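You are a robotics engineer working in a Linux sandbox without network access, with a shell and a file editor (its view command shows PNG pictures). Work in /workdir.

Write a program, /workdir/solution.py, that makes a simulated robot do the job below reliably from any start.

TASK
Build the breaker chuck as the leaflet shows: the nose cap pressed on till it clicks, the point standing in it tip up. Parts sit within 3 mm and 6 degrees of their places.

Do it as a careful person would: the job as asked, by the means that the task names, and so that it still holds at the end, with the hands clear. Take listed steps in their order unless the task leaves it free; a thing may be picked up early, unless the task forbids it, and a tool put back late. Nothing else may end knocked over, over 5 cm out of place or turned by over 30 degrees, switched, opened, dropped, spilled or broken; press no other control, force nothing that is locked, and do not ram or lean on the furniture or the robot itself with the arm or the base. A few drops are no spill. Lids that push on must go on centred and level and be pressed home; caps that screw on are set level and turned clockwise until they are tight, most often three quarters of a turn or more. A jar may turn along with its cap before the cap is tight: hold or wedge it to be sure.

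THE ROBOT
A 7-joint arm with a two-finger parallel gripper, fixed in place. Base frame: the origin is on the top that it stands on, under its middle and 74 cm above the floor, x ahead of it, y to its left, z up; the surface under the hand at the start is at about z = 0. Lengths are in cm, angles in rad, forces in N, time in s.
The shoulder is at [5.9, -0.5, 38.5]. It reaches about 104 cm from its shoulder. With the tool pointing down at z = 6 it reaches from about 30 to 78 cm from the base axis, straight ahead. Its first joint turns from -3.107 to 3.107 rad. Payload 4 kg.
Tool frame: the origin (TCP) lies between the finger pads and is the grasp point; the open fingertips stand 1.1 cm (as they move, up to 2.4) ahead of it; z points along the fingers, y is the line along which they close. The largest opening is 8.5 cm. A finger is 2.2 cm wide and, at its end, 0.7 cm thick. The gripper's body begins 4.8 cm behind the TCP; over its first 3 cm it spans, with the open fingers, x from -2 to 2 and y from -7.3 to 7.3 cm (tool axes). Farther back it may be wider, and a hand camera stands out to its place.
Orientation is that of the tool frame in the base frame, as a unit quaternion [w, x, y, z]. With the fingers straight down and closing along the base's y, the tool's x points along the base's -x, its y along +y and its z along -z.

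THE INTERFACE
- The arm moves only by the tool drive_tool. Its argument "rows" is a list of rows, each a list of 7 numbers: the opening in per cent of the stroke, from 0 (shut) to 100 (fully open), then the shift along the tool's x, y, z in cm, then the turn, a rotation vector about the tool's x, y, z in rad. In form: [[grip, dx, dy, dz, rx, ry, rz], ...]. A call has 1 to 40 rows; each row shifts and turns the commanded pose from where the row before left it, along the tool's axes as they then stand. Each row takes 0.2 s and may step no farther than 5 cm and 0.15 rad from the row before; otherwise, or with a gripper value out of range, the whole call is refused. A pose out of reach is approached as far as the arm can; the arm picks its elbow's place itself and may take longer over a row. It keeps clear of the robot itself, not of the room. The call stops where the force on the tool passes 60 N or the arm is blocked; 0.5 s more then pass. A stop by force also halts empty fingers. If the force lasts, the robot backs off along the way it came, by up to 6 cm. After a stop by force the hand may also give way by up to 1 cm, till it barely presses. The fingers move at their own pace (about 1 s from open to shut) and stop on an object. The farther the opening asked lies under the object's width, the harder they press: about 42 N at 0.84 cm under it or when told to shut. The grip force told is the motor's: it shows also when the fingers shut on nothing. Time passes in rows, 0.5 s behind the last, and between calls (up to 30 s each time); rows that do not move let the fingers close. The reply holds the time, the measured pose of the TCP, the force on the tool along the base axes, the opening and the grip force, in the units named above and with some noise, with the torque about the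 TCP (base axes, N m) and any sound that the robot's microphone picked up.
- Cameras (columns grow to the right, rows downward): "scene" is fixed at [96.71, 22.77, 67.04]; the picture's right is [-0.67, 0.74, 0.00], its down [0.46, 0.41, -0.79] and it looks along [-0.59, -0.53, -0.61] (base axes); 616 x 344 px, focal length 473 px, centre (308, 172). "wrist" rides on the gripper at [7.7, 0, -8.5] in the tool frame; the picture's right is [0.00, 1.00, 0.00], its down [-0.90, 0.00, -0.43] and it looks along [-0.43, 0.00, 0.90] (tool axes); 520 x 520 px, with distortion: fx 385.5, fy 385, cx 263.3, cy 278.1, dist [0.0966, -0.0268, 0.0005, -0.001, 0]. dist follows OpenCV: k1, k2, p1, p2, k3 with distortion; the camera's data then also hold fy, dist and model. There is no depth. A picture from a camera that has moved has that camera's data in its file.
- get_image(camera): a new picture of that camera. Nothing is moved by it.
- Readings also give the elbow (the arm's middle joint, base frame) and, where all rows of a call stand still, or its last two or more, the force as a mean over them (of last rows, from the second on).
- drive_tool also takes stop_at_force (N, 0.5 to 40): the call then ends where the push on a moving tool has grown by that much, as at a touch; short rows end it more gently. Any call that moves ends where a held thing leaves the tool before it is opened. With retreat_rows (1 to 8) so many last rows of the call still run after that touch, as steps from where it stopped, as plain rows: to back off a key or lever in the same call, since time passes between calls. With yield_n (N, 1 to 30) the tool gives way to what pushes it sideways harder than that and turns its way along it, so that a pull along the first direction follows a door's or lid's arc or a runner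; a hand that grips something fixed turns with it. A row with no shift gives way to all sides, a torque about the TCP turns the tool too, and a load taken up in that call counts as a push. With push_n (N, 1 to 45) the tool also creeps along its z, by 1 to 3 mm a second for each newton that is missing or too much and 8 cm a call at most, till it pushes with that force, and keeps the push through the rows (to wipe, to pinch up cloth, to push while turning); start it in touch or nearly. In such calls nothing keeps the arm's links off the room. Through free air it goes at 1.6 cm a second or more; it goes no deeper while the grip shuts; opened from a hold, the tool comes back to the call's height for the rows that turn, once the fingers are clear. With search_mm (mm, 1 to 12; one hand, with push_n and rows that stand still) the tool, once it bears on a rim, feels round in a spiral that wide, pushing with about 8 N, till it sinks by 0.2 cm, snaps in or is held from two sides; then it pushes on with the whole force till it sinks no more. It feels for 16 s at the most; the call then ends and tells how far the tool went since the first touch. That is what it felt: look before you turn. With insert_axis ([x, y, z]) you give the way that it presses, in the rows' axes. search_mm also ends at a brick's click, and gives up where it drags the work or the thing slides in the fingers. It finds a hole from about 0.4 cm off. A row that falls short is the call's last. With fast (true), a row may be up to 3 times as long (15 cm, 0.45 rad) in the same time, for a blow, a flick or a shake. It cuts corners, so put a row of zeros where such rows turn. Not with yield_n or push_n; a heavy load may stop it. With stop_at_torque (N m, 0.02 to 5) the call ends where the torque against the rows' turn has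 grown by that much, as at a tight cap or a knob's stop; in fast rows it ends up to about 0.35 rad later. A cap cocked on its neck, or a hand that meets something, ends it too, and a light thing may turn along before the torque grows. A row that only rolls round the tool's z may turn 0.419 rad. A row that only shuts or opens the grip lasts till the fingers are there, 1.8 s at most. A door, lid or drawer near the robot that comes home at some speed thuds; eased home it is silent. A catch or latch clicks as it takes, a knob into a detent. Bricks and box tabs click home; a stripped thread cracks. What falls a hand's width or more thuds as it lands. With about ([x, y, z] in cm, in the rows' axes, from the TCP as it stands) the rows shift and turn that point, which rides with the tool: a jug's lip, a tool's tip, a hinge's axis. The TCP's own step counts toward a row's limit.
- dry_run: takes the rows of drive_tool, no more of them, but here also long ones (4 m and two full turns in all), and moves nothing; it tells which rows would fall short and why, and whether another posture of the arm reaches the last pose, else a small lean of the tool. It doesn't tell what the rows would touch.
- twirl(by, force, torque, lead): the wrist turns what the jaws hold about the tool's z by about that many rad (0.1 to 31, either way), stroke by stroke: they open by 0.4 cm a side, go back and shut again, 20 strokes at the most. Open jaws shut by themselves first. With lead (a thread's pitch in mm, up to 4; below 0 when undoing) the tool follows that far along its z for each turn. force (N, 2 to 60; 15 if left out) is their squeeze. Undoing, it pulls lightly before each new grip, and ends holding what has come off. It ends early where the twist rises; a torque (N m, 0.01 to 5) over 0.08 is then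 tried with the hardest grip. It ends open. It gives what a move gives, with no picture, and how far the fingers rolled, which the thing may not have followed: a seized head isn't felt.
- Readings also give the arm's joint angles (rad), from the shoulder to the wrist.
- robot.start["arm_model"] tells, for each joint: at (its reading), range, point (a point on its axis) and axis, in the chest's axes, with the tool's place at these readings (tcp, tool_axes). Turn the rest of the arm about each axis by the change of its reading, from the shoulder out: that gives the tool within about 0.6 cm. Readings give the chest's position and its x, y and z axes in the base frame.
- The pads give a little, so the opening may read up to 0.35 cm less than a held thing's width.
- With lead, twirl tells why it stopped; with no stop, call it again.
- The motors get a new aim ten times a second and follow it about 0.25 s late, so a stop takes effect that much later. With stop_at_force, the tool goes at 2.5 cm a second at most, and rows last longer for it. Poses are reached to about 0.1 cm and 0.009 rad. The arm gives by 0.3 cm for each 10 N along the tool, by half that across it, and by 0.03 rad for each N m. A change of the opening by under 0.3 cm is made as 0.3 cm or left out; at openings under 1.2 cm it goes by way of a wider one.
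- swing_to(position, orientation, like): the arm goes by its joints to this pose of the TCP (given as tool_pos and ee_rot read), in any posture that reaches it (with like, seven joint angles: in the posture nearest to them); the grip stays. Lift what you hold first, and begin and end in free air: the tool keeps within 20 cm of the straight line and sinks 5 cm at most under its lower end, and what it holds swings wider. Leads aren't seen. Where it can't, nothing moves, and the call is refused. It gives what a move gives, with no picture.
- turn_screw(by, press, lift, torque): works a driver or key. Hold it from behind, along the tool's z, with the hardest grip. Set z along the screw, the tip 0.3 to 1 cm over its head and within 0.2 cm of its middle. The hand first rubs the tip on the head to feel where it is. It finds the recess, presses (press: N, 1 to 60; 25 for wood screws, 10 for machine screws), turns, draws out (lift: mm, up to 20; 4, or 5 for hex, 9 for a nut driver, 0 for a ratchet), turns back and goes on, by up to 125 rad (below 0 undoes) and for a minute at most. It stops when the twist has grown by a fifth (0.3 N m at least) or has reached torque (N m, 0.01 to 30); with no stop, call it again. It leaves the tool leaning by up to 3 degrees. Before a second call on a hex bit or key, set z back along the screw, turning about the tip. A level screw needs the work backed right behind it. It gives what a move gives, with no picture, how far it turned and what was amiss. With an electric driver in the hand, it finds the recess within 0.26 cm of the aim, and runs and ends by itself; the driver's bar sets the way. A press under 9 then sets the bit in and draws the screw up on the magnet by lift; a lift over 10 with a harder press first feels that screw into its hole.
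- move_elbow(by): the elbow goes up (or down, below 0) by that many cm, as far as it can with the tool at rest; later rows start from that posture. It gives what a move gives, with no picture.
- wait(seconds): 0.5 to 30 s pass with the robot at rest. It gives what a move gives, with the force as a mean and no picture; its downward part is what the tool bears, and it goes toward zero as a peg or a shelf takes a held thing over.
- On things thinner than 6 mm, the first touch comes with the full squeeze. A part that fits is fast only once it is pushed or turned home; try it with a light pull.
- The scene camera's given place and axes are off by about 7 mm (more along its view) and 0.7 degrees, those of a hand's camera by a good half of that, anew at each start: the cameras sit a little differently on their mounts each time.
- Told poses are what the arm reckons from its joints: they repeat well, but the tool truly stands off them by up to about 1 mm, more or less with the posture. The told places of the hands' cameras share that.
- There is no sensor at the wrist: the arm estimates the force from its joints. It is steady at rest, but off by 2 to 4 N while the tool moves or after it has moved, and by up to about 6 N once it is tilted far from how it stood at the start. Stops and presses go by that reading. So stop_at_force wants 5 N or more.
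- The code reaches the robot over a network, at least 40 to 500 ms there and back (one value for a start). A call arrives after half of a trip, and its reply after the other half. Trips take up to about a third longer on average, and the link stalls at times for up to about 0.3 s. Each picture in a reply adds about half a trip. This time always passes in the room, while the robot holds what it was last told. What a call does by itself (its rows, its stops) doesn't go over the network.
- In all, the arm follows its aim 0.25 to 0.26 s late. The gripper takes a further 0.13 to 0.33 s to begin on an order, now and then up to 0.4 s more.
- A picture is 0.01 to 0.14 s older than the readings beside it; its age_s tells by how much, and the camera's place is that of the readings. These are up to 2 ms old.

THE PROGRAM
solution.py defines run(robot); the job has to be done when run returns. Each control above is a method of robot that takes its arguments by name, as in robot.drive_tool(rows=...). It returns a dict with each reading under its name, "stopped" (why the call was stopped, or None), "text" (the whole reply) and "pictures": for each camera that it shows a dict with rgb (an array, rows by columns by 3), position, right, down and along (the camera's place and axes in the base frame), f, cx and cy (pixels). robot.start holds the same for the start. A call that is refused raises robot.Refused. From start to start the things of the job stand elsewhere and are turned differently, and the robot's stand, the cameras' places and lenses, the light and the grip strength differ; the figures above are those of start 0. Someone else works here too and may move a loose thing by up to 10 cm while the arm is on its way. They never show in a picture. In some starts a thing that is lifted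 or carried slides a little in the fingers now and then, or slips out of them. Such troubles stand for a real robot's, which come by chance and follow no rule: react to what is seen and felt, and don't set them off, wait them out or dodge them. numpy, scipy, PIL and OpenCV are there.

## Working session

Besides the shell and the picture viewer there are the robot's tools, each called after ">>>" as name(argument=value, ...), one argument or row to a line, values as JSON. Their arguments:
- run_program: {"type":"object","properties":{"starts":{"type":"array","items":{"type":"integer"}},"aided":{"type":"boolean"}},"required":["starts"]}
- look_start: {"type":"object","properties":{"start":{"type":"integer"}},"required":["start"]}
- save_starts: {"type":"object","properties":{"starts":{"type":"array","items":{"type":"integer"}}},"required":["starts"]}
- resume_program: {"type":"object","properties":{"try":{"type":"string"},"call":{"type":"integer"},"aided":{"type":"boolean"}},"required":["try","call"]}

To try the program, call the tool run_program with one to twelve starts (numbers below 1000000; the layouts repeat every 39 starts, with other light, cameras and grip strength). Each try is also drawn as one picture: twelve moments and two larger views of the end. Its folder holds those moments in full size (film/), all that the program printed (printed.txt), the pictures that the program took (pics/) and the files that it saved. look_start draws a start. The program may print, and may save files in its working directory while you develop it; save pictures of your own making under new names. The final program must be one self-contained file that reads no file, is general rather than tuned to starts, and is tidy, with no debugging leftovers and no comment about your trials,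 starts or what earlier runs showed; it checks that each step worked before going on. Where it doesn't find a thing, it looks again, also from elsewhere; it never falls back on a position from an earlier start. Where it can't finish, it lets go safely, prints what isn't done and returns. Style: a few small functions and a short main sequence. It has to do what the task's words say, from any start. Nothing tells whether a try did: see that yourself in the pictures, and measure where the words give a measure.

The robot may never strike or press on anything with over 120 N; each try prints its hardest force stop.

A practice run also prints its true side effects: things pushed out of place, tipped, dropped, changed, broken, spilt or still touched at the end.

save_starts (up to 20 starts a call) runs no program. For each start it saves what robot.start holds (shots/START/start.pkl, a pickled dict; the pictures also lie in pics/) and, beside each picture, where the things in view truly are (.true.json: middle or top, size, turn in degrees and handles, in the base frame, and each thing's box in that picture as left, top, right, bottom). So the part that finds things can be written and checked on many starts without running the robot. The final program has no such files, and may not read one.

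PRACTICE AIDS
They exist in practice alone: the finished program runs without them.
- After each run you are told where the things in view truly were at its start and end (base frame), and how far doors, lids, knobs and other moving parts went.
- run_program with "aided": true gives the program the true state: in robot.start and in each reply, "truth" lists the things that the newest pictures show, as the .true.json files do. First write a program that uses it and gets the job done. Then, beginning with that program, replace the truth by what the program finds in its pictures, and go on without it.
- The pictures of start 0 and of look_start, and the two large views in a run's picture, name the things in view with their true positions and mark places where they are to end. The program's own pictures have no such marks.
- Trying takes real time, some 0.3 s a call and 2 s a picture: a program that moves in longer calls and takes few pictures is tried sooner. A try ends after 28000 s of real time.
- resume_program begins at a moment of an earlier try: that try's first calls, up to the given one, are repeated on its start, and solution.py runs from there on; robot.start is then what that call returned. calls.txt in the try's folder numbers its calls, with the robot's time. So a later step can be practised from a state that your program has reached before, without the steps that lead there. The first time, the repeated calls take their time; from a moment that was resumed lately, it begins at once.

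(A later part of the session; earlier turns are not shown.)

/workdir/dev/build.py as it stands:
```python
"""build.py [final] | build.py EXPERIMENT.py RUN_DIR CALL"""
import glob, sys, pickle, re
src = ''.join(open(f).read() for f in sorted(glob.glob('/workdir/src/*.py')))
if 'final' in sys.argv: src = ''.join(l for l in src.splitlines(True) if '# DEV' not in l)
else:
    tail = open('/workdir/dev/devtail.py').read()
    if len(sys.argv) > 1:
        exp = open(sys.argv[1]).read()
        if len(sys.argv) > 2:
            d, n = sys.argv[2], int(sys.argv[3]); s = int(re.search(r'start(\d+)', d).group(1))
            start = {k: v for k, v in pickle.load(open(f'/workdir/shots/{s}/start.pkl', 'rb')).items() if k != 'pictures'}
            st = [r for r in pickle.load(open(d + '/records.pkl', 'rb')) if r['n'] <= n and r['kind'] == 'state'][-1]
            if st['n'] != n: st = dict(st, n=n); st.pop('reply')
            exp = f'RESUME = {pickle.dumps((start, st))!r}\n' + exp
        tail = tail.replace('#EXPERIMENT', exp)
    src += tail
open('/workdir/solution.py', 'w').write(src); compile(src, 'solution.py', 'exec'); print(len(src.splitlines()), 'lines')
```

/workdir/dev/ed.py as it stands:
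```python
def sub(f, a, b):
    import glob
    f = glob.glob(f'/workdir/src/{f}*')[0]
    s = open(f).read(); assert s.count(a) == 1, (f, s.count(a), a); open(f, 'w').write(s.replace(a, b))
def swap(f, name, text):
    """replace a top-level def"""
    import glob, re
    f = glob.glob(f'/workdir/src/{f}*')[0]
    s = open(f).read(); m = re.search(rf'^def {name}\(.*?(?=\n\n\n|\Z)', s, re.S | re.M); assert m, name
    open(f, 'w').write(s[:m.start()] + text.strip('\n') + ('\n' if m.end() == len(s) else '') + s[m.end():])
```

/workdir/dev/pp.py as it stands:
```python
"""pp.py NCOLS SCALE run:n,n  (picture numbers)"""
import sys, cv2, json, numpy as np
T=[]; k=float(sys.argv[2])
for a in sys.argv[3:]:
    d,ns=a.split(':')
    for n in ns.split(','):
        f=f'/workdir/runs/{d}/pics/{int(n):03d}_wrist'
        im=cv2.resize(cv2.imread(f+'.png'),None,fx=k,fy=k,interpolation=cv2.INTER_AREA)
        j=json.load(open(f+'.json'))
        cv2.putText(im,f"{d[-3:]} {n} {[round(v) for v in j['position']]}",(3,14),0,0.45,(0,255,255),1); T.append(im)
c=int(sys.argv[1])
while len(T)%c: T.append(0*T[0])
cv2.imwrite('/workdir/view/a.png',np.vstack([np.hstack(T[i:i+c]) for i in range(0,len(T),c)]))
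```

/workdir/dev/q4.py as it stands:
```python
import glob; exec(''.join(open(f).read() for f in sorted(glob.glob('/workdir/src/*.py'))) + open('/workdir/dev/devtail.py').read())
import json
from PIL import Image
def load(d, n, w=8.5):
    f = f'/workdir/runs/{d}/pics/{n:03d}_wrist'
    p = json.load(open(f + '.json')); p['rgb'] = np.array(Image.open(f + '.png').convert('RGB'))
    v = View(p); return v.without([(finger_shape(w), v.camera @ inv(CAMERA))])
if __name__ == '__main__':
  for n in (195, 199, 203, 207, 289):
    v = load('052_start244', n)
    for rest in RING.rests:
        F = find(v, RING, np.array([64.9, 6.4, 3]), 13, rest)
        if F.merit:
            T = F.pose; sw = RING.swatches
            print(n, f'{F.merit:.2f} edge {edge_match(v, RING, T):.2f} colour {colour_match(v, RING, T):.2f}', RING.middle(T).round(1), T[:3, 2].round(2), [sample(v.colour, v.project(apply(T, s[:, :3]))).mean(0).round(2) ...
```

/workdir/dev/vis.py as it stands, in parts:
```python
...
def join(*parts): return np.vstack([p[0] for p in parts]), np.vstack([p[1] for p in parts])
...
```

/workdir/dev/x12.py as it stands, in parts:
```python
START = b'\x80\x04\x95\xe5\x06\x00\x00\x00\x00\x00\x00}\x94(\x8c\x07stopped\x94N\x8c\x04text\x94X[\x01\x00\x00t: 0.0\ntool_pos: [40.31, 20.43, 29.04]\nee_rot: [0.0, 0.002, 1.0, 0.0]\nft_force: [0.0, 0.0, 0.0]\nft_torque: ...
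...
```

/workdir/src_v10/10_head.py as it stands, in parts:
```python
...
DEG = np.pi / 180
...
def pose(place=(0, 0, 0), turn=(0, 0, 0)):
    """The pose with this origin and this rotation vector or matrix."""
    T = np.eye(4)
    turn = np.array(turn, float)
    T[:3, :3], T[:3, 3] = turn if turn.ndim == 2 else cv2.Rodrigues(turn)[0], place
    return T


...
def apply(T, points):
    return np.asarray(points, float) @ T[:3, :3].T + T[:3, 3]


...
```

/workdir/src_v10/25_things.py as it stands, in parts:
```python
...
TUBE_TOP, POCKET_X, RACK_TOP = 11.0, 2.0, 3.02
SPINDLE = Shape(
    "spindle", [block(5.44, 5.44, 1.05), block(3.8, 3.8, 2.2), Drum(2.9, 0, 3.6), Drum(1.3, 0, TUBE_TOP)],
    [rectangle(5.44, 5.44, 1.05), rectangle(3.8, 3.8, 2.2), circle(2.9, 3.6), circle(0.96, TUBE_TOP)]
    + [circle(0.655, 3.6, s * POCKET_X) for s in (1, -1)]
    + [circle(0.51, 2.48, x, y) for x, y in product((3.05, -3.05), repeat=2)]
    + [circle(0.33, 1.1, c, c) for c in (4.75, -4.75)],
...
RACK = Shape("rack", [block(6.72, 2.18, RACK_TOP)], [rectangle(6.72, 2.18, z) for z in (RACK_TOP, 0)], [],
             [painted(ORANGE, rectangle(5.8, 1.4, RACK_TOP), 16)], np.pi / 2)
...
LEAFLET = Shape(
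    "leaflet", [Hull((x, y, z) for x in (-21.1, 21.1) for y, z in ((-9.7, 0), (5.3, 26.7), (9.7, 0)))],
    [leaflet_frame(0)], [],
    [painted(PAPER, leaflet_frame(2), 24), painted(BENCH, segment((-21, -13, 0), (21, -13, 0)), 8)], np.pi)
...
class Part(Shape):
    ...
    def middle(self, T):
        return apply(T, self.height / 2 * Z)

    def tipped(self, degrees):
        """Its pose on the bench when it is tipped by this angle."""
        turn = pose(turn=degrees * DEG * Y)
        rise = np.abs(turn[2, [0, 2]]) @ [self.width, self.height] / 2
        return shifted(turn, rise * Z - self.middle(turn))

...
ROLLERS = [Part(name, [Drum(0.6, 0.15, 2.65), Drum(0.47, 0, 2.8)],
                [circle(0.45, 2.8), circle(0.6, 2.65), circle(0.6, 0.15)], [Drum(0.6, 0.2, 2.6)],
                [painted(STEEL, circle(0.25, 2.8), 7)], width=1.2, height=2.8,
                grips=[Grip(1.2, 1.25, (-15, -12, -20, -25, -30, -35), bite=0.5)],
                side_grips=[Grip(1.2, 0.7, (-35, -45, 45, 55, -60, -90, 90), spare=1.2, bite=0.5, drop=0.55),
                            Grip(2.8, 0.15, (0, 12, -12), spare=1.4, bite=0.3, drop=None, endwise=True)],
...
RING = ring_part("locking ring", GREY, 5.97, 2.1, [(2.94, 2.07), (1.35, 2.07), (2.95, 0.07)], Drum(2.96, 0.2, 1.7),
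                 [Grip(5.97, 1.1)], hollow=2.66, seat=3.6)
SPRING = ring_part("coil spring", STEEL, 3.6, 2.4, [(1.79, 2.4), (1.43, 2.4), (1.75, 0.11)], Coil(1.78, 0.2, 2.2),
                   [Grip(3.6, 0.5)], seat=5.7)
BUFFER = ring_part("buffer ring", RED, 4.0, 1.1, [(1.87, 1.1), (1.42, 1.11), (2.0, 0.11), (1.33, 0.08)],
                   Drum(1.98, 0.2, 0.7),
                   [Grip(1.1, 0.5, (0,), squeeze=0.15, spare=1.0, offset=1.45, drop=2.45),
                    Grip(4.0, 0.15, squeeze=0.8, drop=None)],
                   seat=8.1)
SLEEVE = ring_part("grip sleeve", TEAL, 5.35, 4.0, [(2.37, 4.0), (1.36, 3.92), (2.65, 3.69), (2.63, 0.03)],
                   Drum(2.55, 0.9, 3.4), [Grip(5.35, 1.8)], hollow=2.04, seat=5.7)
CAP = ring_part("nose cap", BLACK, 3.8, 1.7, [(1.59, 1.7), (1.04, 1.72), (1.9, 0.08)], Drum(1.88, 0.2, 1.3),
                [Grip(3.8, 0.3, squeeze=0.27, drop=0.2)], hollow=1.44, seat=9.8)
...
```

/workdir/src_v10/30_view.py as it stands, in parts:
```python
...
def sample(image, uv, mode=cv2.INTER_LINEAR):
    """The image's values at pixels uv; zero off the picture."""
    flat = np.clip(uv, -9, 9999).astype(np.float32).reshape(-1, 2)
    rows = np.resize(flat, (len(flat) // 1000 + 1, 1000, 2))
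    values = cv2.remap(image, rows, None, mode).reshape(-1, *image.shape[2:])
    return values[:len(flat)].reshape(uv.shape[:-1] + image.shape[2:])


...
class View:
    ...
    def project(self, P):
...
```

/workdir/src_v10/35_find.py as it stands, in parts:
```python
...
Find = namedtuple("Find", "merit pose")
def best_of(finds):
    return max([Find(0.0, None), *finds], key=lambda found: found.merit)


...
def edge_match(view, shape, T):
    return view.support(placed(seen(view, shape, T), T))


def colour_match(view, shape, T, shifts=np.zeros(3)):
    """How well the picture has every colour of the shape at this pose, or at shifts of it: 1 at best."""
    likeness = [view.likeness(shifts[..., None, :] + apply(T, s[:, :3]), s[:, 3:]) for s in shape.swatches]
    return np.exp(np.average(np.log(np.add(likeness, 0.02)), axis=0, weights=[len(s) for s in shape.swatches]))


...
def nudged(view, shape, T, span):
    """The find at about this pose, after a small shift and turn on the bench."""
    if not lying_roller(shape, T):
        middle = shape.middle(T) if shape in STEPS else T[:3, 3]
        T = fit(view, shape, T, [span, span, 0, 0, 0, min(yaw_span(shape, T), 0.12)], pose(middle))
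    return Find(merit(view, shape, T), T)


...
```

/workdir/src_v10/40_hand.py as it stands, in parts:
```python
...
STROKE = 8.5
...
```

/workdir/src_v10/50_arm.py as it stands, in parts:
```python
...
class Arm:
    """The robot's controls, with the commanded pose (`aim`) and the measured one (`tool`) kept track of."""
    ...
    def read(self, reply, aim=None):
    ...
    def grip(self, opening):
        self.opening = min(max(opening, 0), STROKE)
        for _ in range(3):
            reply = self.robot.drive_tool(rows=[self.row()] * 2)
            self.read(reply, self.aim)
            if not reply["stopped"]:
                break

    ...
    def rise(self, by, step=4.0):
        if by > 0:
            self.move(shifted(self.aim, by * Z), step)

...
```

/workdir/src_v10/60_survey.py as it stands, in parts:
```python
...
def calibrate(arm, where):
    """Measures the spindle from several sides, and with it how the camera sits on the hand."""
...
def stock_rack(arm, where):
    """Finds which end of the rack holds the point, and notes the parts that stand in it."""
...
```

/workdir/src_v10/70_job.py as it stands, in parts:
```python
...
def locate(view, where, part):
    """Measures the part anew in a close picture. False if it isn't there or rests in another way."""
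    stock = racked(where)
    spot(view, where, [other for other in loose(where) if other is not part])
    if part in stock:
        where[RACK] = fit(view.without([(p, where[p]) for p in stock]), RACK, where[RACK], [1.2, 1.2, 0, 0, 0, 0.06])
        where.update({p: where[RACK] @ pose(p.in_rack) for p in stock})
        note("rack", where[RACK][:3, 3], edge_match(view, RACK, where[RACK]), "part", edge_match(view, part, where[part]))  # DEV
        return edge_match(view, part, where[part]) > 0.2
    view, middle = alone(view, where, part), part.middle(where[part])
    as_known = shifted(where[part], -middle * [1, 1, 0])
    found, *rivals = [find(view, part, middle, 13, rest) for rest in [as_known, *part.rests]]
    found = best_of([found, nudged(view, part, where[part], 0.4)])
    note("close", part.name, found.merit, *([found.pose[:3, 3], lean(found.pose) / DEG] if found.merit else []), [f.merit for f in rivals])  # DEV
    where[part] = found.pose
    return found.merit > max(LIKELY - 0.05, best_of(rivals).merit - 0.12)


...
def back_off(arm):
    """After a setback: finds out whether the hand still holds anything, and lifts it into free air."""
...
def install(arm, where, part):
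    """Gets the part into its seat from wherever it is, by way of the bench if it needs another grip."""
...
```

```bash
cd /workdir; cat > dev/q5.py <<'EOF'
__name__ = 'x'; exec(open('/workdir/dev/q4.py').read())
for n in (195, 289, 199, 203, 207, 254):
    v = load('052_start244', n)
    T0 = pose([64.9, 6.4, 0], (120 * DEG) * Z) @ RING.tipped(90)
    F = nudged(v, RING, T0, 0.5); T = F.pose
    print(n, f'{F.merit:.2f} edge {edge_match(v, RING, T):.2f} colour {colour_match(v, RING, T):.2f}', RING.middle(T).round(1), T[:3, 2].round(2), [np.median(sample(v.colour, v.project(apply(T, s[:, :3]))), axis=0).round(2) for s in RING.swatches])
EOF
python dev/q5.py; grep -h "] close" runs/04[06]_*/log.txt | awk '{for(i=1;i<=NF;i++) if ($i ~ /^0\.[0-9]+$/) {print $(i-1), $i; break}}' | sort | awk '{a[$1]=a[$1]" "$2} END {for (k in a) print k, a[k]}' | cut -c1-200
```

```text
195 0.34 edge 0.64 colour 0.13 [64.9  6.4  3. ] [-0.5   0.87  0.  ] [array([ 0.01,  0.02, -1.19], dtype=float32), array([ 0.02, -0.01,  0.05], dtype=float32)]
289 0.34 edge 0.65 colour 0.12 [64.9  6.4  3. ] [-0.5   0.87  0.  ] [array([ 0.  ,  0.02, -1.21], dtype=float32), array([ 0.02, -0.01,  0.05], dtype=float32)]
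199 0.58 edge 0.50 colour 0.75 [64.9  6.3  3. ] [-0.5   0.87 -0.  ] [array([ 0.08, -0.06, -0.65], dtype=float32), array([ 0.01, -0.01, -0.03], dtype=float32)]
203 0.41 edge 0.62 colour 0.21 [64.9  6.2  3. ] [-0.53  0.85  0.  ] [array([ 0.01,  0.01, -1.05], dtype=float32), array([ 0.  , -0.01,  0.04], dtype=float32)]
207 0.67 edge 0.66 colour 0.69 [64.9  6.5  3. ] [-0.49  0.87 -0.  ] [array([ 0.13, -0.06, -0.57], dtype=float32), array([ 0.01, -0.  ,  0.03], dtype=float32)]
254 0.59 edge 0.50 colour 0.76 [64.9  6.3  3. ] [-0.5   0.87  0.  ] [array([ 0.11, -0.07, -0.63], dtype=float32), array([ 0.01, -0.  , -0.05], dtype=float32)]
cap  0.72 0.73 0.74 0.77 0.78 0.78 0.8 0.8 0.8 0.81 0.81 0.81 0.82 0.82 0.83 0.83 0.83 0.85 0.85 0.86 0.86 0.87 0.88 0.89
ring  0.63 0.69 0.7 0.7 0.7 0.7 0.71 0.71 0.72 0.73 0.75 0.75 0.75 0.75 0.77 0.77 0.78 0.78 0.78 0.79 0.79 0.79 0.79 0.8 0.8 0.81 0.82 0.82 0.82 0.83 0.85 0.88 0.89 0.89 0.9 0.9 0.9 0.9 0.9 0.91 0.91 
roller  0.9 0.97
spring  0.35 0.44 0.59 0.6 0.72 0.73 0.74 0.74 0.75 0.77 0.78 0.8 0.8 0.8 0.8 0.8 0.8 0.81 0.81 0.81 0.81 0.82 0.82 0.82 0.84 0.85 0.86 0.89
sleeve  0.66 0.66 0.67 0.67 0.67 0.67 0.68 0.71 0.71 0.72 0.72 0.73 0.73 0.74 0.74 0.74 0.74 0.75 0.75 0.76 0.77 0.78 0.78 0.79 0.81 0.82 0.83 0.84 0.88
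```

```bash
cd /workdir; cat > /tmp/e.py <<'EOF'
exec(open('/workdir/dev/ed.py').read())
sub('70', '''    found = best_of([found, nudged(view, part, where[part], 0.4)])
''', '''    unmoved = nudged(view, part, where[part], 0.4)
    # steel can mirror something dark, so clear edges at the known place count without the colours
    found = best_of([found, unmoved, Find(0.8 * edge_match(view, part, unmoved.pose), unmoved.pose)])
''')
EOF
python /tmp/e.py
python - <<'EOF'
import glob
P=sorted(int(f.split('/')[-1].split('_')[0]) for f in glob.glob('/workdir/runs/052_start244/pics/*.png') if '000_' not in f)
C=[l.split() for l in open('/workdir/runs/052_start244/calls.txt') if 'get_image' in l]
print([(p,c[0]) for p,c in zip(P,C) if 170<p<210])
import pickle
start = {k: v for k, v in pickle.load(open('/workdir/shots/10/start.pkl', 'rb')).items() if k != 'pictures'}
print(start.keys())
EOF
```

```text
[(173, '142'), (178, '146'), (182, '150'), (195, '161'), (199, '165'), (203, '168'), (207, '172')]
dict_keys(['stopped', 'text', 't', 'tool_pos', 'ee_rot', 'ft_force', 'ft_torque', 'grip_width', 'grip_force', 'joint angles', 'elbow', 'chest position', 'chest axes', 'arm_model'])
```

>>> save_starts(
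  starts=[244],
)

```text
shots/244: start.pkl, pics/000_scene.true.json, pics/000_wrist.true.json
```

```bash
cd /workdir; python - <<'EOF'
import pickle
start = {k: v for k, v in pickle.load(open('/workdir/shots/244/start.pkl', 'rb')).items() if k != 'pictures'}
open('/workdir/dev/x12.py','w').write(f'START = {pickle.dumps(start)!r}\n' + '''
def run(robot):
    import pickle
    robot.start = pickle.loads(START)
    arm = Arm(robot); arm.read(robot.wait(seconds=.5)); arm.grip(STROKE)
    where = {SPINDLE: pose([49.5, 24.6, 0], 9 * DEG * Z), RACK: pose([30.1, 25.6, 0], 9 * DEG * Z), LEAFLET: pose([41.6, 55.6, 0], 7 * DEG * Z)}
    where[RING] = pose([64.9, 6.4, 0], 120 * DEG * Z) @ RING.tipped(90)
    arm.rise(43 - arm.aim[2, 3]); stock_rack(arm, where); calibrate(arm, where)
    where[SLEEVE] = pose([50.9, 11.8, 0]); where[SPRING] = pose([64.8, 35.6, 0]); where[BUFFER] = pose([42.3, 37.3, 0]); where[CAP] = pose([30.7, 5.9, 0])
    for r, a in zip(ROLLERS, (0, np.pi)): where[r] = where[SPINDLE] @ pose(turn=a * Z) @ pose([POCKET_X, 0, r.seat])
    for i in range(3):
        try:
            install(arm, where, RING); print('seated'); break
        except Setback as s:
            print('SETBACK', s); back_off(arm)
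    print('\\n'.join(l[:150] for l in _LOG if any(k in l for k in ('inspect', 'plan', 'close', 'gripped', 'in hand', 'push', 'check', 'set down', 'between'))))
''')
EOF
python dev/build.py dev/x12.py
```

```text
1606 lines
```

>>> resume_program(
  try="052_start244",
  call=161,
  aided=true,
)

```text
start 244: the program ran to its end; ended at 439 s after 43 calls; force stops 0; side effects: none; picture: runs/054_start244/film.png
truly, at the start (base frame, cm): locking roller middle [30.3, 25.6, 3.4], turned 9.0 degrees; locking roller middle [34.5, 26.3, 3.4], turned 9.0 degrees; locking ring middle [77.8, 23.8, 1.1], turned 118.0 degrees; coil spring middle [64.8, 35.6, 1.2], turned 176.0 degrees; buffer ring middle [42.3, 37.3, 0.6], turned 4.0 degrees; grip sleeve middle [50.9, 11.8, 2.0], turned -172.0 degrees; short breaker point middle [25.8, 24.9, 8.4], turned 9.0 degrees; rubber nose cap middle [30.7, 5.9, 0.9], turned 106.0 degrees; chuck leaflet middle [41.6, 55.6, 13.3], turned 7.0 degrees
truly, at the end (base frame, cm): locking ring middle [49.5, 24.6, 4.7], turned -117.0 degrees; coil spring middle [64.8, 35.6, 1.2], turned 176.0 degrees; buffer ring middle [42.3, 37.3, 0.6], turned 4.0 degrees; grip sleeve middle [50.9, 11.8, 2.0], turned -172.0 degrees; short breaker point middle [25.8, 24.9, 8.4], turned 9.0 degrees; rubber nose cap middle [30.7, 5.9, 0.9], turned 106.0 degrees; chuck leaflet middle [41.6, 55.6, 13.3], turned 7.0 degrees
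seated
[16] plan locking ring [65.43  5.49  2.98] lean 90.0 cost 0.96 tilt 60.0 yaw 120.0
[19] close locking ring 0.62 [65.49  5.28  2.98] 90.0 [0.22 0.19 0.25 0.23]
[19] plan locking ring [65.49  5.28  2.98] lean 90.0 cost 0.71 tilt 60.0 yaw 120.07
[23] between [-0.04  0.04 -0.15] 0.83 TRUE [64.9, 6.4, 3.0] tilt 90 in tool [-1.1   0.08  1.34]
[24] gripped 5.92 36.3 off [-0.02  0.    0.08]
[27] in hand [-0.01 -0.    0.  ] -0.29 [0.82 0.82 0.82] w 5.92 37.0 TRUE [64.8, 6.4, 11.0] tilt 90 in tool [-1.07  0.01  1.39] 
[31] in hand [-0.06  0.   -0.03] 0.47 [0.72 0.74 0.77] w 5.92 36.2 TRUE [49.5, 24.7, 16.3] tilt 2 in tool [-1.2   0.07  1.57] 
[33] in hand [ 0.01 -0.   -0.04] 0.31 [0.68 0.72 0.75] w 5.92 36.1 TRUE [49.5, 24.6, 12.9] tilt 1 in tool [-1.11  0.01  1.58] 
[35] push [-0.01 -0.02  0.06] [ 0.8  2.  -2.2] 5.92 True
[43] check locking ring 0.77 [0.43]
calls 43 cpu 7
```

```bash
cd /workdir; cp -r src src_v11; python dev/build.py final; cp solution.py final_v9.py; awk 'length>120' solution.py; grep -n "note(\|record(\|truth\|DEV\|state(\|open(\|pickle" solution.py; diff final_v8.py final_v9.py
```

```text
1502 lines
1202c1202,1204
<     found = best_of([found, nudged(view, part, where[part], 0.4)])
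---
>     unmoved = nudged(view, part, where[part], 0.4)
>     # steel can mirror something dark, so clear edges at the known place count without the colours
>     found = best_of([found, unmoved, Find(0.8 * edge_match(view, part, unmoved.pose), unmoved.pose)])
```

>>> run_program(
  starts=[252,253,254,255,256,257,258,259,260,261,262,263],
)

```text
start 252: the program ran to its end; ended at 442 s after 240 calls; force stops 0; side effects: none; picture: runs/055_start252/film.png
truly, at the start (base frame, cm): locking roller middle [29.5, 26.3, 3.4], turned 9.0 degrees; locking ring middle [53.0, 31.3, 1.1], turned 79.0 degrees; coil spring middle [37.0, 15.3, 1.2], turned -86.0 degrees; buffer ring middle [61.8, 25.7, 0.6], turned 4.0 degrees; grip sleeve middle [68.5, 56.8, 2.0], turned -12.0 degrees; short breaker point middle [20.8, 24.9, 8.4], turned 9.0 degrees; rubber nose cap middle [34.4, 21.4, 0.9], turned -162.0 degrees
truly, at the end (base frame, cm): locking ring middle [44.6, 24.6, 4.7], turned 134.0 degrees; grip sleeve middle [44.6, 24.6, 7.7], turned 42.0 degrees; short breaker point middle [44.5, 24.6, 14.0], turned -81.0 degrees; rubber nose cap middle [44.5, 24.6, 10.7], turned -167.0 degrees; chuck leaflet middle [38.1, 48.9, 13.3], turned 0.0 degrees
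The chuck is built.

start 253: the program ran to its end; ended at 487 s after 259 calls; force stops 0; side effects: none; picture: runs/055_start253/film.png
truly, at the start (base frame, cm): locking roller middle [36.0, 14.4, 3.4], turned -36.0 degrees; locking roller middle [39.4, 11.9, 3.4], turned -36.0 degrees; locking ring middle [54.6, -12.4, 1.1], turned 128.0 degrees; coil spring middle [54.5, 11.3, 1.2], turned 26.0 degrees; buffer ring middle [70.6, -18.9, 0.6], turned -177.0 degrees; grip sleeve middle [78.2, -11.0, 2.0], turned 36.0 degrees; short breaker point middle [32.3, 17.1, 8.4], turned -36.0 degrees; rubber nose cap middle [40.8, 22.6, 0.9], turned 122.0 degrees; chuck leaflet middle [69.4, 21.8, 13.3], turned -35.0 degrees
truly, at the end (base frame, cm): locking ring middle [48.9, 0.2, 4.7], turned -179.0 degrees; grip sleeve middle [49.0, 0.1, 7.7], turned 139.0 degrees; short breaker point middle [48.9, 0.0, 14.0], turned -96.0 degrees; rubber nose cap middle [48.9, 0.1, 10.7], turned 86.0 degrees
Trying again: the buffer ring isn't between the fingers.
The chuck is built.

start 254: the program ran to its end; ended at 497 s after 271 calls; force stops 0; side effects: none; picture: runs/055_start254/film.png
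truly, at the start (base frame, cm): locking roller middle [40.3, 25.6, 3.4], turned 9.0 degrees; locking roller middle [44.5, 26.3, 3.4], turned 9.0 degrees; locking ring middle [72.5, 18.9, 1.1], turned 18.0 degrees; coil spring middle [70.3, 31.5, 1.2], turned -172.0 degrees; buffer ring middle [78.3, 35.9, 0.6], turned 70.0 degrees; grip sleeve middle [61.6, 39.0, 2.0], turned 89.0 degrees; short breaker point middle [35.8, 24.9, 8.4], turned 9.0 degrees; rubber nose cap middle [48.8, 36.5, 0.9], turned 13.0 degrees
truly, at the end (base frame, cm): locking ring middle [59.6, 24.7, 4.7], turned 28.0 degrees; grip sleeve middle [59.6, 24.7, 7.7], turned 68.0 degrees; short breaker point middle [59.5, 24.6, 14.0], turned 69.0 degrees; rubber nose cap middle [59.5, 24.6, 10.7], turned -7.0 degrees
Trying again: the locking ring isn't between the fingers.
Trying again: the buffer ring slipped in the fingers.
The chuck is built.

start 255: the program ran to its end; ended at 444 s after 226 calls; force stops 0; side effects: none; picture: runs/055_start255/film.png
truly, at the start (base frame, cm): locking roller middle [35.3, 30.6, 3.4], turned 9.0 degrees; locking roller middle [39.5, 31.3, 3.4], turned 9.0 degrees; locking ring middle [35.0, 39.6, 1.1], turned 33.0 degrees; coil spring middle [74.8, 22.3, 1.2], turned 86.0 degrees; buffer ring middle [45.6, 33.7, 0.6], turned -49.0 degrees; grip sleeve middle [88.0, 34.4, 2.0], turned 139.0 degrees; short breaker point middle [30.8, 29.9, 8.4], turned 9.0 degrees; rubber nose cap middle [56.5, 16.7, 0.9], turned -127.0 degrees
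truly, at the end (base frame, cm): locking ring middle [54.5, 29.7, 4.7], turned -3.0 degrees; grip sleeve middle [54.4, 29.7, 7.7], turned -107.0 degrees; short breaker point middle [54.5, 29.6, 14.0], turned 54.0 degrees; rubber nose cap middle [54.5, 29.6, 10.7], turned -118.0 degrees
The chuck is built.

start 256: the program ran to its end; ended at 423 s after 223 calls; force stops 0; side effects: none; picture: runs/055_start256/film.png
truly, at the start (base frame, cm): locking roller middle [25.3, 30.6, 3.4], turned 9.0 degrees; locking roller middle [29.5, 31.3, 3.4], turned 9.0 degrees; locking ring middle [37.8, 38.9, 1.1], turned -121.0 degrees; coil spring middle [67.1, 49.4, 1.2], turned -131.0 degrees; buffer ring middle [60.1, 34.2, 0.6], turned 144.0 degrees; grip sleeve middle [72.0, 37.0, 2.0], turned 91.0 degrees; short breaker point middle [20.8, 29.9, 8.4], turned 9.0 degrees; rubber nose cap middle [48.2, 17.6, 0.9], turned -57.0 degrees
truly, at the end (base frame, cm): locking ring middle [44.5, 29.7, 4.7], turned -97.0 degrees; grip sleeve middle [44.6, 29.7, 7.7], turned 130.0 degrees; short breaker point middle [44.5, 29.6, 14.0], turned -66.0 degrees; rubber nose cap middle [44.5, 29.6, 10.7], turned -48.0 degrees
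The chuck is built.

start 257: the program ran to its end; ended at 455 s after 246 calls; force stops 0; side effects: none; picture: runs/055_start257/film.png
truly, at the start (base frame, cm): locking roller middle [25.3, 20.6, 3.4], turned 9.0 degrees; locking roller middle [29.5, 21.3, 3.4], turned 9.0 degrees; locking ring middle [55.2, 9.7, 1.1], turned -57.0 degrees; coil spring middle [46.2, 28.4, 1.2], turned 122.0 degrees; buffer ring middle [72.0, 16.5, 0.6], turned -1.0 degrees; grip sleeve middle [58.3, 21.3, 2.0], turned 88.0 degrees; short breaker point middle [20.8, 19.9, 8.4], turned 9.0 degrees; rubber nose cap middle [21.9, 28.4, 0.9], turned -11.0 degrees; chuck leaflet middle [39.5, 51.1, 13.3], turned 9.0 degrees
truly, at the end (base frame, cm): locking ring middle [44.6, 19.6, 4.7], turned 13.0 degrees; grip sleeve middle [44.5, 19.6, 7.7], turned 127.0 degrees; short breaker point middle [44.5, 19.6, 14.0], turned -66.0 degrees; rubber nose cap middle [44.5, 19.6, 10.7], turned -3.0 degrees; chuck leaflet middle [39.5, 51.1, 13.3], turned 9.0 degrees
Trying again: the buffer ring isn't between the fingers.
The chuck is built.

start 258: the program ran to its end; ended at 433 s after 241 calls; force stops 0; side effects: none; picture: runs/055_start258/film.png
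truly, at the start (base frame, cm): locking roller middle [35.3, 35.6, 3.4], turned 9.0 degrees; locking roller middle [39.5, 36.3, 3.4], turned 9.0 degrees; locking ring middle [47.7, 17.9, 1.1], turned 7.0 degrees; coil spring middle [42.6, 46.9, 1.2], turned -12.0 degrees; buffer ring middle [77.3, 34.1, 0.6], turned -73.0 degrees; grip sleeve middle [67.5, 42.0, 2.0], turned -15.0 degrees; short breaker point middle [30.8, 34.9, 8.4], turned 9.0 degrees; rubber nose cap middle [25.2, 28.9, 0.9], turned -56.0 degrees; chuck leaflet middle [57.2, 66.2, 13.3], turned 12.0 degrees
truly, at the end (base frame, cm): locking ring middle [54.5, 34.7, 4.7], turned -15.0 degrees; grip sleeve middle [54.6, 34.6, 7.7], turned -6.0 degrees; short breaker point middle [54.5, 34.6, 14.0], turned 39.0 degrees; rubber nose cap middle [54.5, 34.6, 10.7], turned -47.0 degrees
The chuck is built.

start 259: the program ran to its end; ended at 1040 s after 421 calls; force stops 0; side effects: none; picture: runs/055_start259/film.png
truly, at the start (base frame, cm): locking roller middle [63.8, 34.7, 3.4], turned -126.0 degrees; locking roller middle [61.4, 31.3, 3.4], turned -126.0 degrees; locking ring middle [51.7, -18.4, 1.1], turned 120.0 degrees; coil spring middle [39.4, 3.8, 1.2], turned -20.0 degrees; buffer ring middle [39.6, 28.2, 0.6], turned -40.0 degrees; grip sleeve middle [42.2, -10.6, 2.0], turned -30.0 degrees; short breaker point middle [66.5, 38.4, 8.4], turned -126.0 degrees; rubber nose cap middle [52.8, 32.7, 0.9], turned -67.0 degrees; chuck leaflet middle [75.0, 8.8, 13.3], turned -110.0 degrees
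truly, at the end (base frame, cm): locking roller middle [48.8, 42.2, 0.6], turned 96.0 degrees; locking roller middle [50.8, 23.5, 3.8], turned 43.0 degrees; locking ring middle [51.7, -18.4, 1.1], turned 120.0 degrees; coil spring middle [39.4, 3.8, 1.2], turned -20.0 degrees; buffer ring middle [39.6, 28.2, 0.6], turned -40.0 degrees; grip sleeve middle [42.2, -10.6, 2.0], turned -30.0 degrees; short breaker point middle [66.5, 38.4, 8.4], turned -126.0 degrees; rubber nose cap middle [53.1, 32.4, 0.9], turned -66.0 degrees
Trying again: the second locking roller slipped in the fingers.
Trying again: the fingers missed the second locking roller.
Trying again: the second locking roller slipped in the fingers.
Trying again: the fingers can't get round the second locking roller.
Trying again: the fingers can't get round the second locking roller.
Trying again: the fingers can't get round the second locking roller.
Trying again: the fingers can't get round the second locking roller.
Trying again: the fingers can't get round the second locking roller.
Trying again: the second locking roller slipped in the fingers.
Stopped: the second locking roller slipped in the fingers. Not done: second locking roller, locking ring, coil spring, buffer ring, grip sleeve, nose cap, point.

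start 260: the program ran to its end; ended at 466 s after 231 calls; force stops 0; side effects: none; picture: runs/055_start260/film.png
truly, at the start (base frame, cm): locking roller middle [25.3, 20.6, 3.4], turned 9.0 degrees; locking ring middle [56.4, 11.2, 1.1], turned -153.0 degrees; coil spring middle [30.1, 28.6, 1.2], turned 111.0 degrees; buffer ring middle [38.1, 32.8, 0.6], turned 113.0 degrees; grip sleeve middle [60.7, 31.6, 2.0], turned -60.0 degrees; short breaker point middle [20.8, 19.9, 8.4], turned 9.0 degrees; rubber nose cap middle [22.2, 25.6, 0.9], turned 66.0 degrees
truly, at the end (base frame, cm): locking ring middle [44.5, 19.7, 4.7], turned -84.0 degrees; grip sleeve middle [44.5, 19.5, 7.7], turned -157.0 degrees; short breaker point middle [44.5, 19.6, 14.0], turned -66.0 degrees; rubber nose cap middle [44.5, 19.6, 10.7], turned 28.0 degrees; chuck leaflet middle [40.1, 50.8, 13.3], turned 8.0 degrees
The chuck is built.

start 261: the program ran to its end; ended at 512 s after 263 calls; force stops 0; side effects: none; picture: runs/055_start261/film.png
truly, at the start (base frame, cm): locking roller middle [25.3, 20.6, 3.4], turned 9.0 degrees; locking roller middle [29.5, 21.3, 3.4], turned 9.0 degrees; locking ring middle [39.6, 30.1, 1.1], turned -88.0 degrees; coil spring middle [58.5, 10.1, 1.2], turned 57.0 degrees; buffer ring middle [29.3, 27.8, 0.6], turned 89.0 degrees; grip sleeve middle [69.1, 34.9, 2.0], turned 98.0 degrees; short breaker point middle [20.8, 19.9, 8.4], turned 9.0 degrees; rubber nose cap middle [41.7, 1.7, 0.9], turned -50.0 degrees; chuck leaflet middle [35.3, 44.9, 13.3], turned -1.0 degrees
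truly, at the end (base frame, cm): locking ring middle [44.5, 19.7, 4.7], turned -92.0 degrees; grip sleeve middle [44.5, 19.6, 7.7], turned -40.0 degrees; short breaker point middle [44.5, 19.6, 14.0], turned -66.0 degrees; rubber nose cap middle [44.5, 19.6, 10.7], turned -56.0 degrees; chuck leaflet middle [35.3, 44.9, 13.3], turned -1.0 degrees
Trying again: the grip sleeve slipped in the fingers.
The chuck is built.

start 262: the program ran to its end; ended at 871 s after 350 calls; force stops 0; side effects: none; picture: runs/055_start262/film.png
truly, at the start (base frame, cm): locking roller middle [40.3, 25.6, 3.4], turned 9.0 degrees; locking roller middle [44.5, 26.3, 3.4], turned 9.0 degrees; locking ring middle [75.1, 20.3, 1.1], turned 33.0 degrees; coil spring middle [82.1, 28.6, 1.2], turned -71.0 degrees; buffer ring middle [50.4, 31.0, 0.6], turned -108.0 degrees; grip sleeve middle [77.2, 38.5, 2.0], turned -139.0 degrees; short breaker point middle [35.8, 24.9, 8.4], turned 9.0 degrees; rubber nose cap middle [33.1, 33.2, 0.9], turned 130.0 degrees; chuck leaflet middle [49.3, 54.5, 13.3], turned 12.0 degrees; circuit board middle [-5.4, 28.5, 0.7], turned 12.0 degrees
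truly, at the end (base frame, cm): locking ring middle [59.6, 24.6, 4.7], turned 47.0 degrees; grip sleeve middle [59.5, 24.7, 7.7], turned -70.0 degrees; short breaker point middle [59.5, 24.6, 14.0], turned 69.0 degrees; rubber nose cap middle [59.5, 24.6, 10.7], turned 141.0 degrees
Trying again: the coil spring slipped in the fingers.
Trying again: the buffer ring is nowhere to be seen.
The chuck is built.

start 263: the program ran to its end; ended at 503 s after 228 calls; force stops 0; side effects: none; picture: runs/055_start263/film.png
truly, at the start (base frame, cm): locking roller middle [35.3, 30.6, 3.4], turned 9.0 degrees; locking roller middle [39.5, 31.3, 3.4], turned 9.0 degrees; locking ring middle [73.3, 23.2, 1.1], turned -99.0 degrees; coil spring middle [84.4, 46.0, 1.2], turned 87.0 degrees; buffer ring middle [72.2, 33.4, 0.6], turned 169.0 degrees; grip sleeve middle [43.2, 40.3, 2.0], turned 42.0 degrees; short breaker point middle [30.8, 29.9, 8.4], turned 9.0 degrees; rubber nose cap middle [25.5, 21.6, 0.9], turned -108.0 degrees; chuck leaflet middle [55.8, 60.0, 13.3], turned 0.0 degrees
truly, at the end (base frame, cm): locking ring middle [54.6, 29.7, 4.7], turned -90.0 degrees; grip sleeve middle [54.6, 29.6, 7.7], turned 21.0 degrees; short breaker point middle [54.5, 29.6, 14.0], turned 54.0 degrees; rubber nose cap middle [54.5, 29.6, 10.7], turned -84.0 degrees
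The chuck is built.
```

```bash
cd /workdir; cat > dev/hits.py <<'EOF'
import glob, json, sys, numpy as np
d=sys.argv[1]; lo,hi=int(sys.argv[2]),int(sys.argv[3]); out=[]
F=sorted((f for f in glob.glob(f'/workdir/runs/{d}/pics/*.json') if '/000_' not in f), key=lambda f:int(f.split('/')[-1].split('_')[0]))
C=[l.split()[0] for l in open(f'/workdir/runs/{d}/calls.txt') if 'get_image' in l]
for f,c in zip(F,C):
    j=json.load(open(f)); p=np.array(j['position']); a=np.array(j['along']); n=int(f.split('/')[-1].split('_')[0])
    if lo<n<hi and 'wrist' in f:
        hit=p+a*(2-p[2])/a[2]; out.append(f"{n}/c{c}:{hit[:2].round().astype(int).tolist()}h{p[2]:.0f}".replace(' ',''))
print(' '.join(out))
EOF
python dev/hits.py 055_start259 70 600; python dev/sheet.py 055
```

```text
79/c60:[49,25]h19 84/c64:[67,39]h20 92/c71:[67,39]h20 95/c74:[58,32]h25 100/c78:[51,22]h40 104/c81:[58,28]h19 109/c85:[58,29]h19 113/c88:[64,22]h50 116/c91:[43,34]h50 118/c93:[43,10]h50 120/c95:[78,22]h50 123/c97:[64,46]h50 126/c100:[36,46]h50 128/c102:[22,22]h49 130/c104:[36,-2]h49 133/c106:[64,-2]h50 138/c111:[2,28]h21 143/c115:[2,28]h17 147/c118:[66,41]h19 151/c122:[66,41]h20 157/c127:[57,28]h19 166/c135:[58,28]h40 168/c137:[56,31]h18 173/c141:[55,29]h18 176/c144:[56,29]h20 184/c151:[56,29]h20 195/c161:[32,37]h13 203/c168:[31,37]h13 217/c181:[43,42]h18 225/c188:[43,42]h18 229/c192:[49,37]h25 233/c196:[49,27]h40 237/c199:[51,30]h18 241/c203:[51,32]h18 246/c207:[47,30]h22 252/c213:[51,31]h40 254/c215:[64,22]h50 257/c218:[50,32]h18 261/c222:[50,30]h18 268/c228:[47,30]h22 274/c234:[51,31]h40 276/c236:[63,22]h50 279/c239:[50,32]h18 283/c243:[50,30]h18 290/c249:[47,30]h22 296/c255:[51,31]h40 298/c257:[64,22]h50 302/c261:[50,30]h18 306/c265:[50,32]h18 308/c267:[43,34]h50 310/c269:[43,10]h50 312/c271:[78,22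]h50 315/c273:[64,46]h50 318/c276:[36,46]h50 320/c278:[22,22]h49 322/c280:[36,-2]h49 324/c282:[64,-2]h50 328/c286:[1,28]h14 330/c288:[2,28]h17 333/c291:[62,29]h19 337/c295:[62,29]h20 341/c298:[67,41]h21 346/c303:[66,41]h19 350/c307:[-1,37]h20 354/c311:[0,37]h19 359/c315:[0,38]h40 364/c320:[4,40]h19 367/c323:[4,41]h19 369/c325:[64,22]h50 373/c329:[50,30]h18 378/c334:[50,32]h18 382/c338:[47,30]h22 389/c344:[51,31]h40 391/c346:[64,22]h50 395/c350:[50,30]h18 399/c354:[50,32]h18 403/c358:[47,30]h22 409/c364:[56,32]h22 417/c371:[57,32]h22 422/c376:[34,48]h17 426/c380:[34,47]h40 428/c382:[36,47]h18 432/c386:[35,47]h18 437/c390:[43,49]h13 444/c397:[43,49]h13 456/c409:[44,42]h18 464/c416:[43,42]h18 467/c419:[43,41]h20
```

View /workdir/view/a.png

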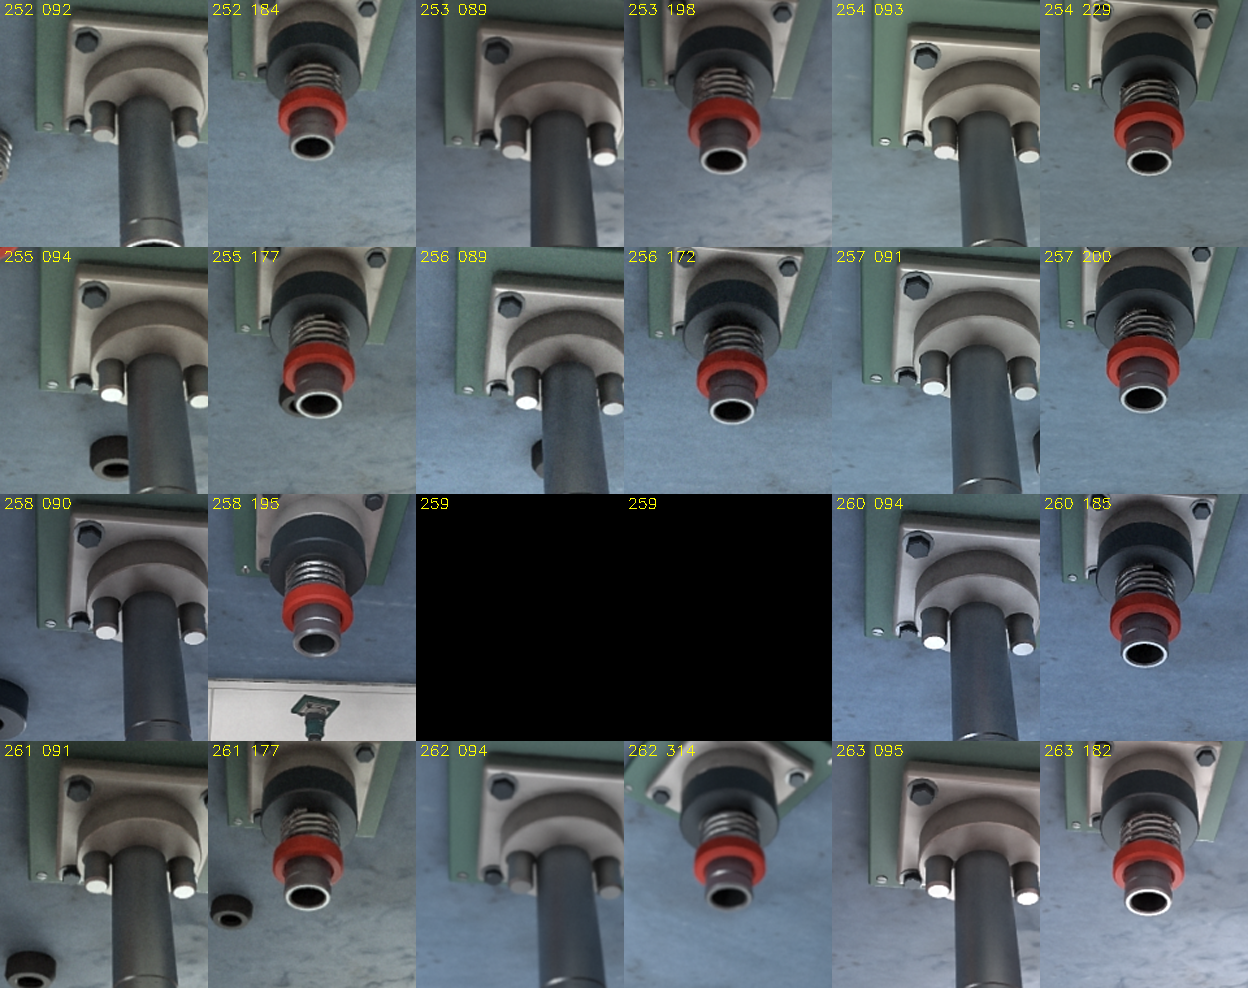

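```bash
cd /workdir; python dev/pp.py 4 0.6 055_start259:104,176,184,225,237,246,257,268,302,382,409,417,422,456,464,467; python dev/hits.py 055_start262 150 330
```

```text
152/c121:[86,27]h22 156/c125:[85,28]h14 160/c129:[86,27]h22 164/c132:[62,19]h30 166/c134:[62,20]h26 177/c144:[61,19]h24 181/c147:[52,30]h19 185/c151:[51,34]h11 189/c155:[52,31]h19 193/c158:[62,20]h27 195/c160:[62,23]h24 204/c168:[62,17]h27 220/c182:[65,19]h27 224/c186:[64,32]h27 227/c189:[54,15]h40 230/c191:[74,24]h50 233/c194:[53,36]h50 235/c196:[53,12]h50 237/c198:[87,24]h49 239/c200:[73,48]h49 242/c203:[46,49]h50 244/c205:[32,25]h49 247/c208:[37,27]h21 251/c211:[37,27]h21 253/c213:[46,0]h50 255/c215:[74,0]h50 258/c218:[41,28]h19 261/c221:[41,28]h21 263/c223:[54,25]h21 268/c227:[54,25]h22 272/c231:[76,41]h23 277/c235:[76,41]h23 280/c238:[46,38]h21 284/c242:[46,38]h21 289/c246:[52,20]h21 293/c250:[52,20]h22 299/c255:[62,16]h27 314/c269:[65,19]h27 317/c272:[80,40]h23 321/c276:[80,40]h15 325/c280:[80,40]h23
```

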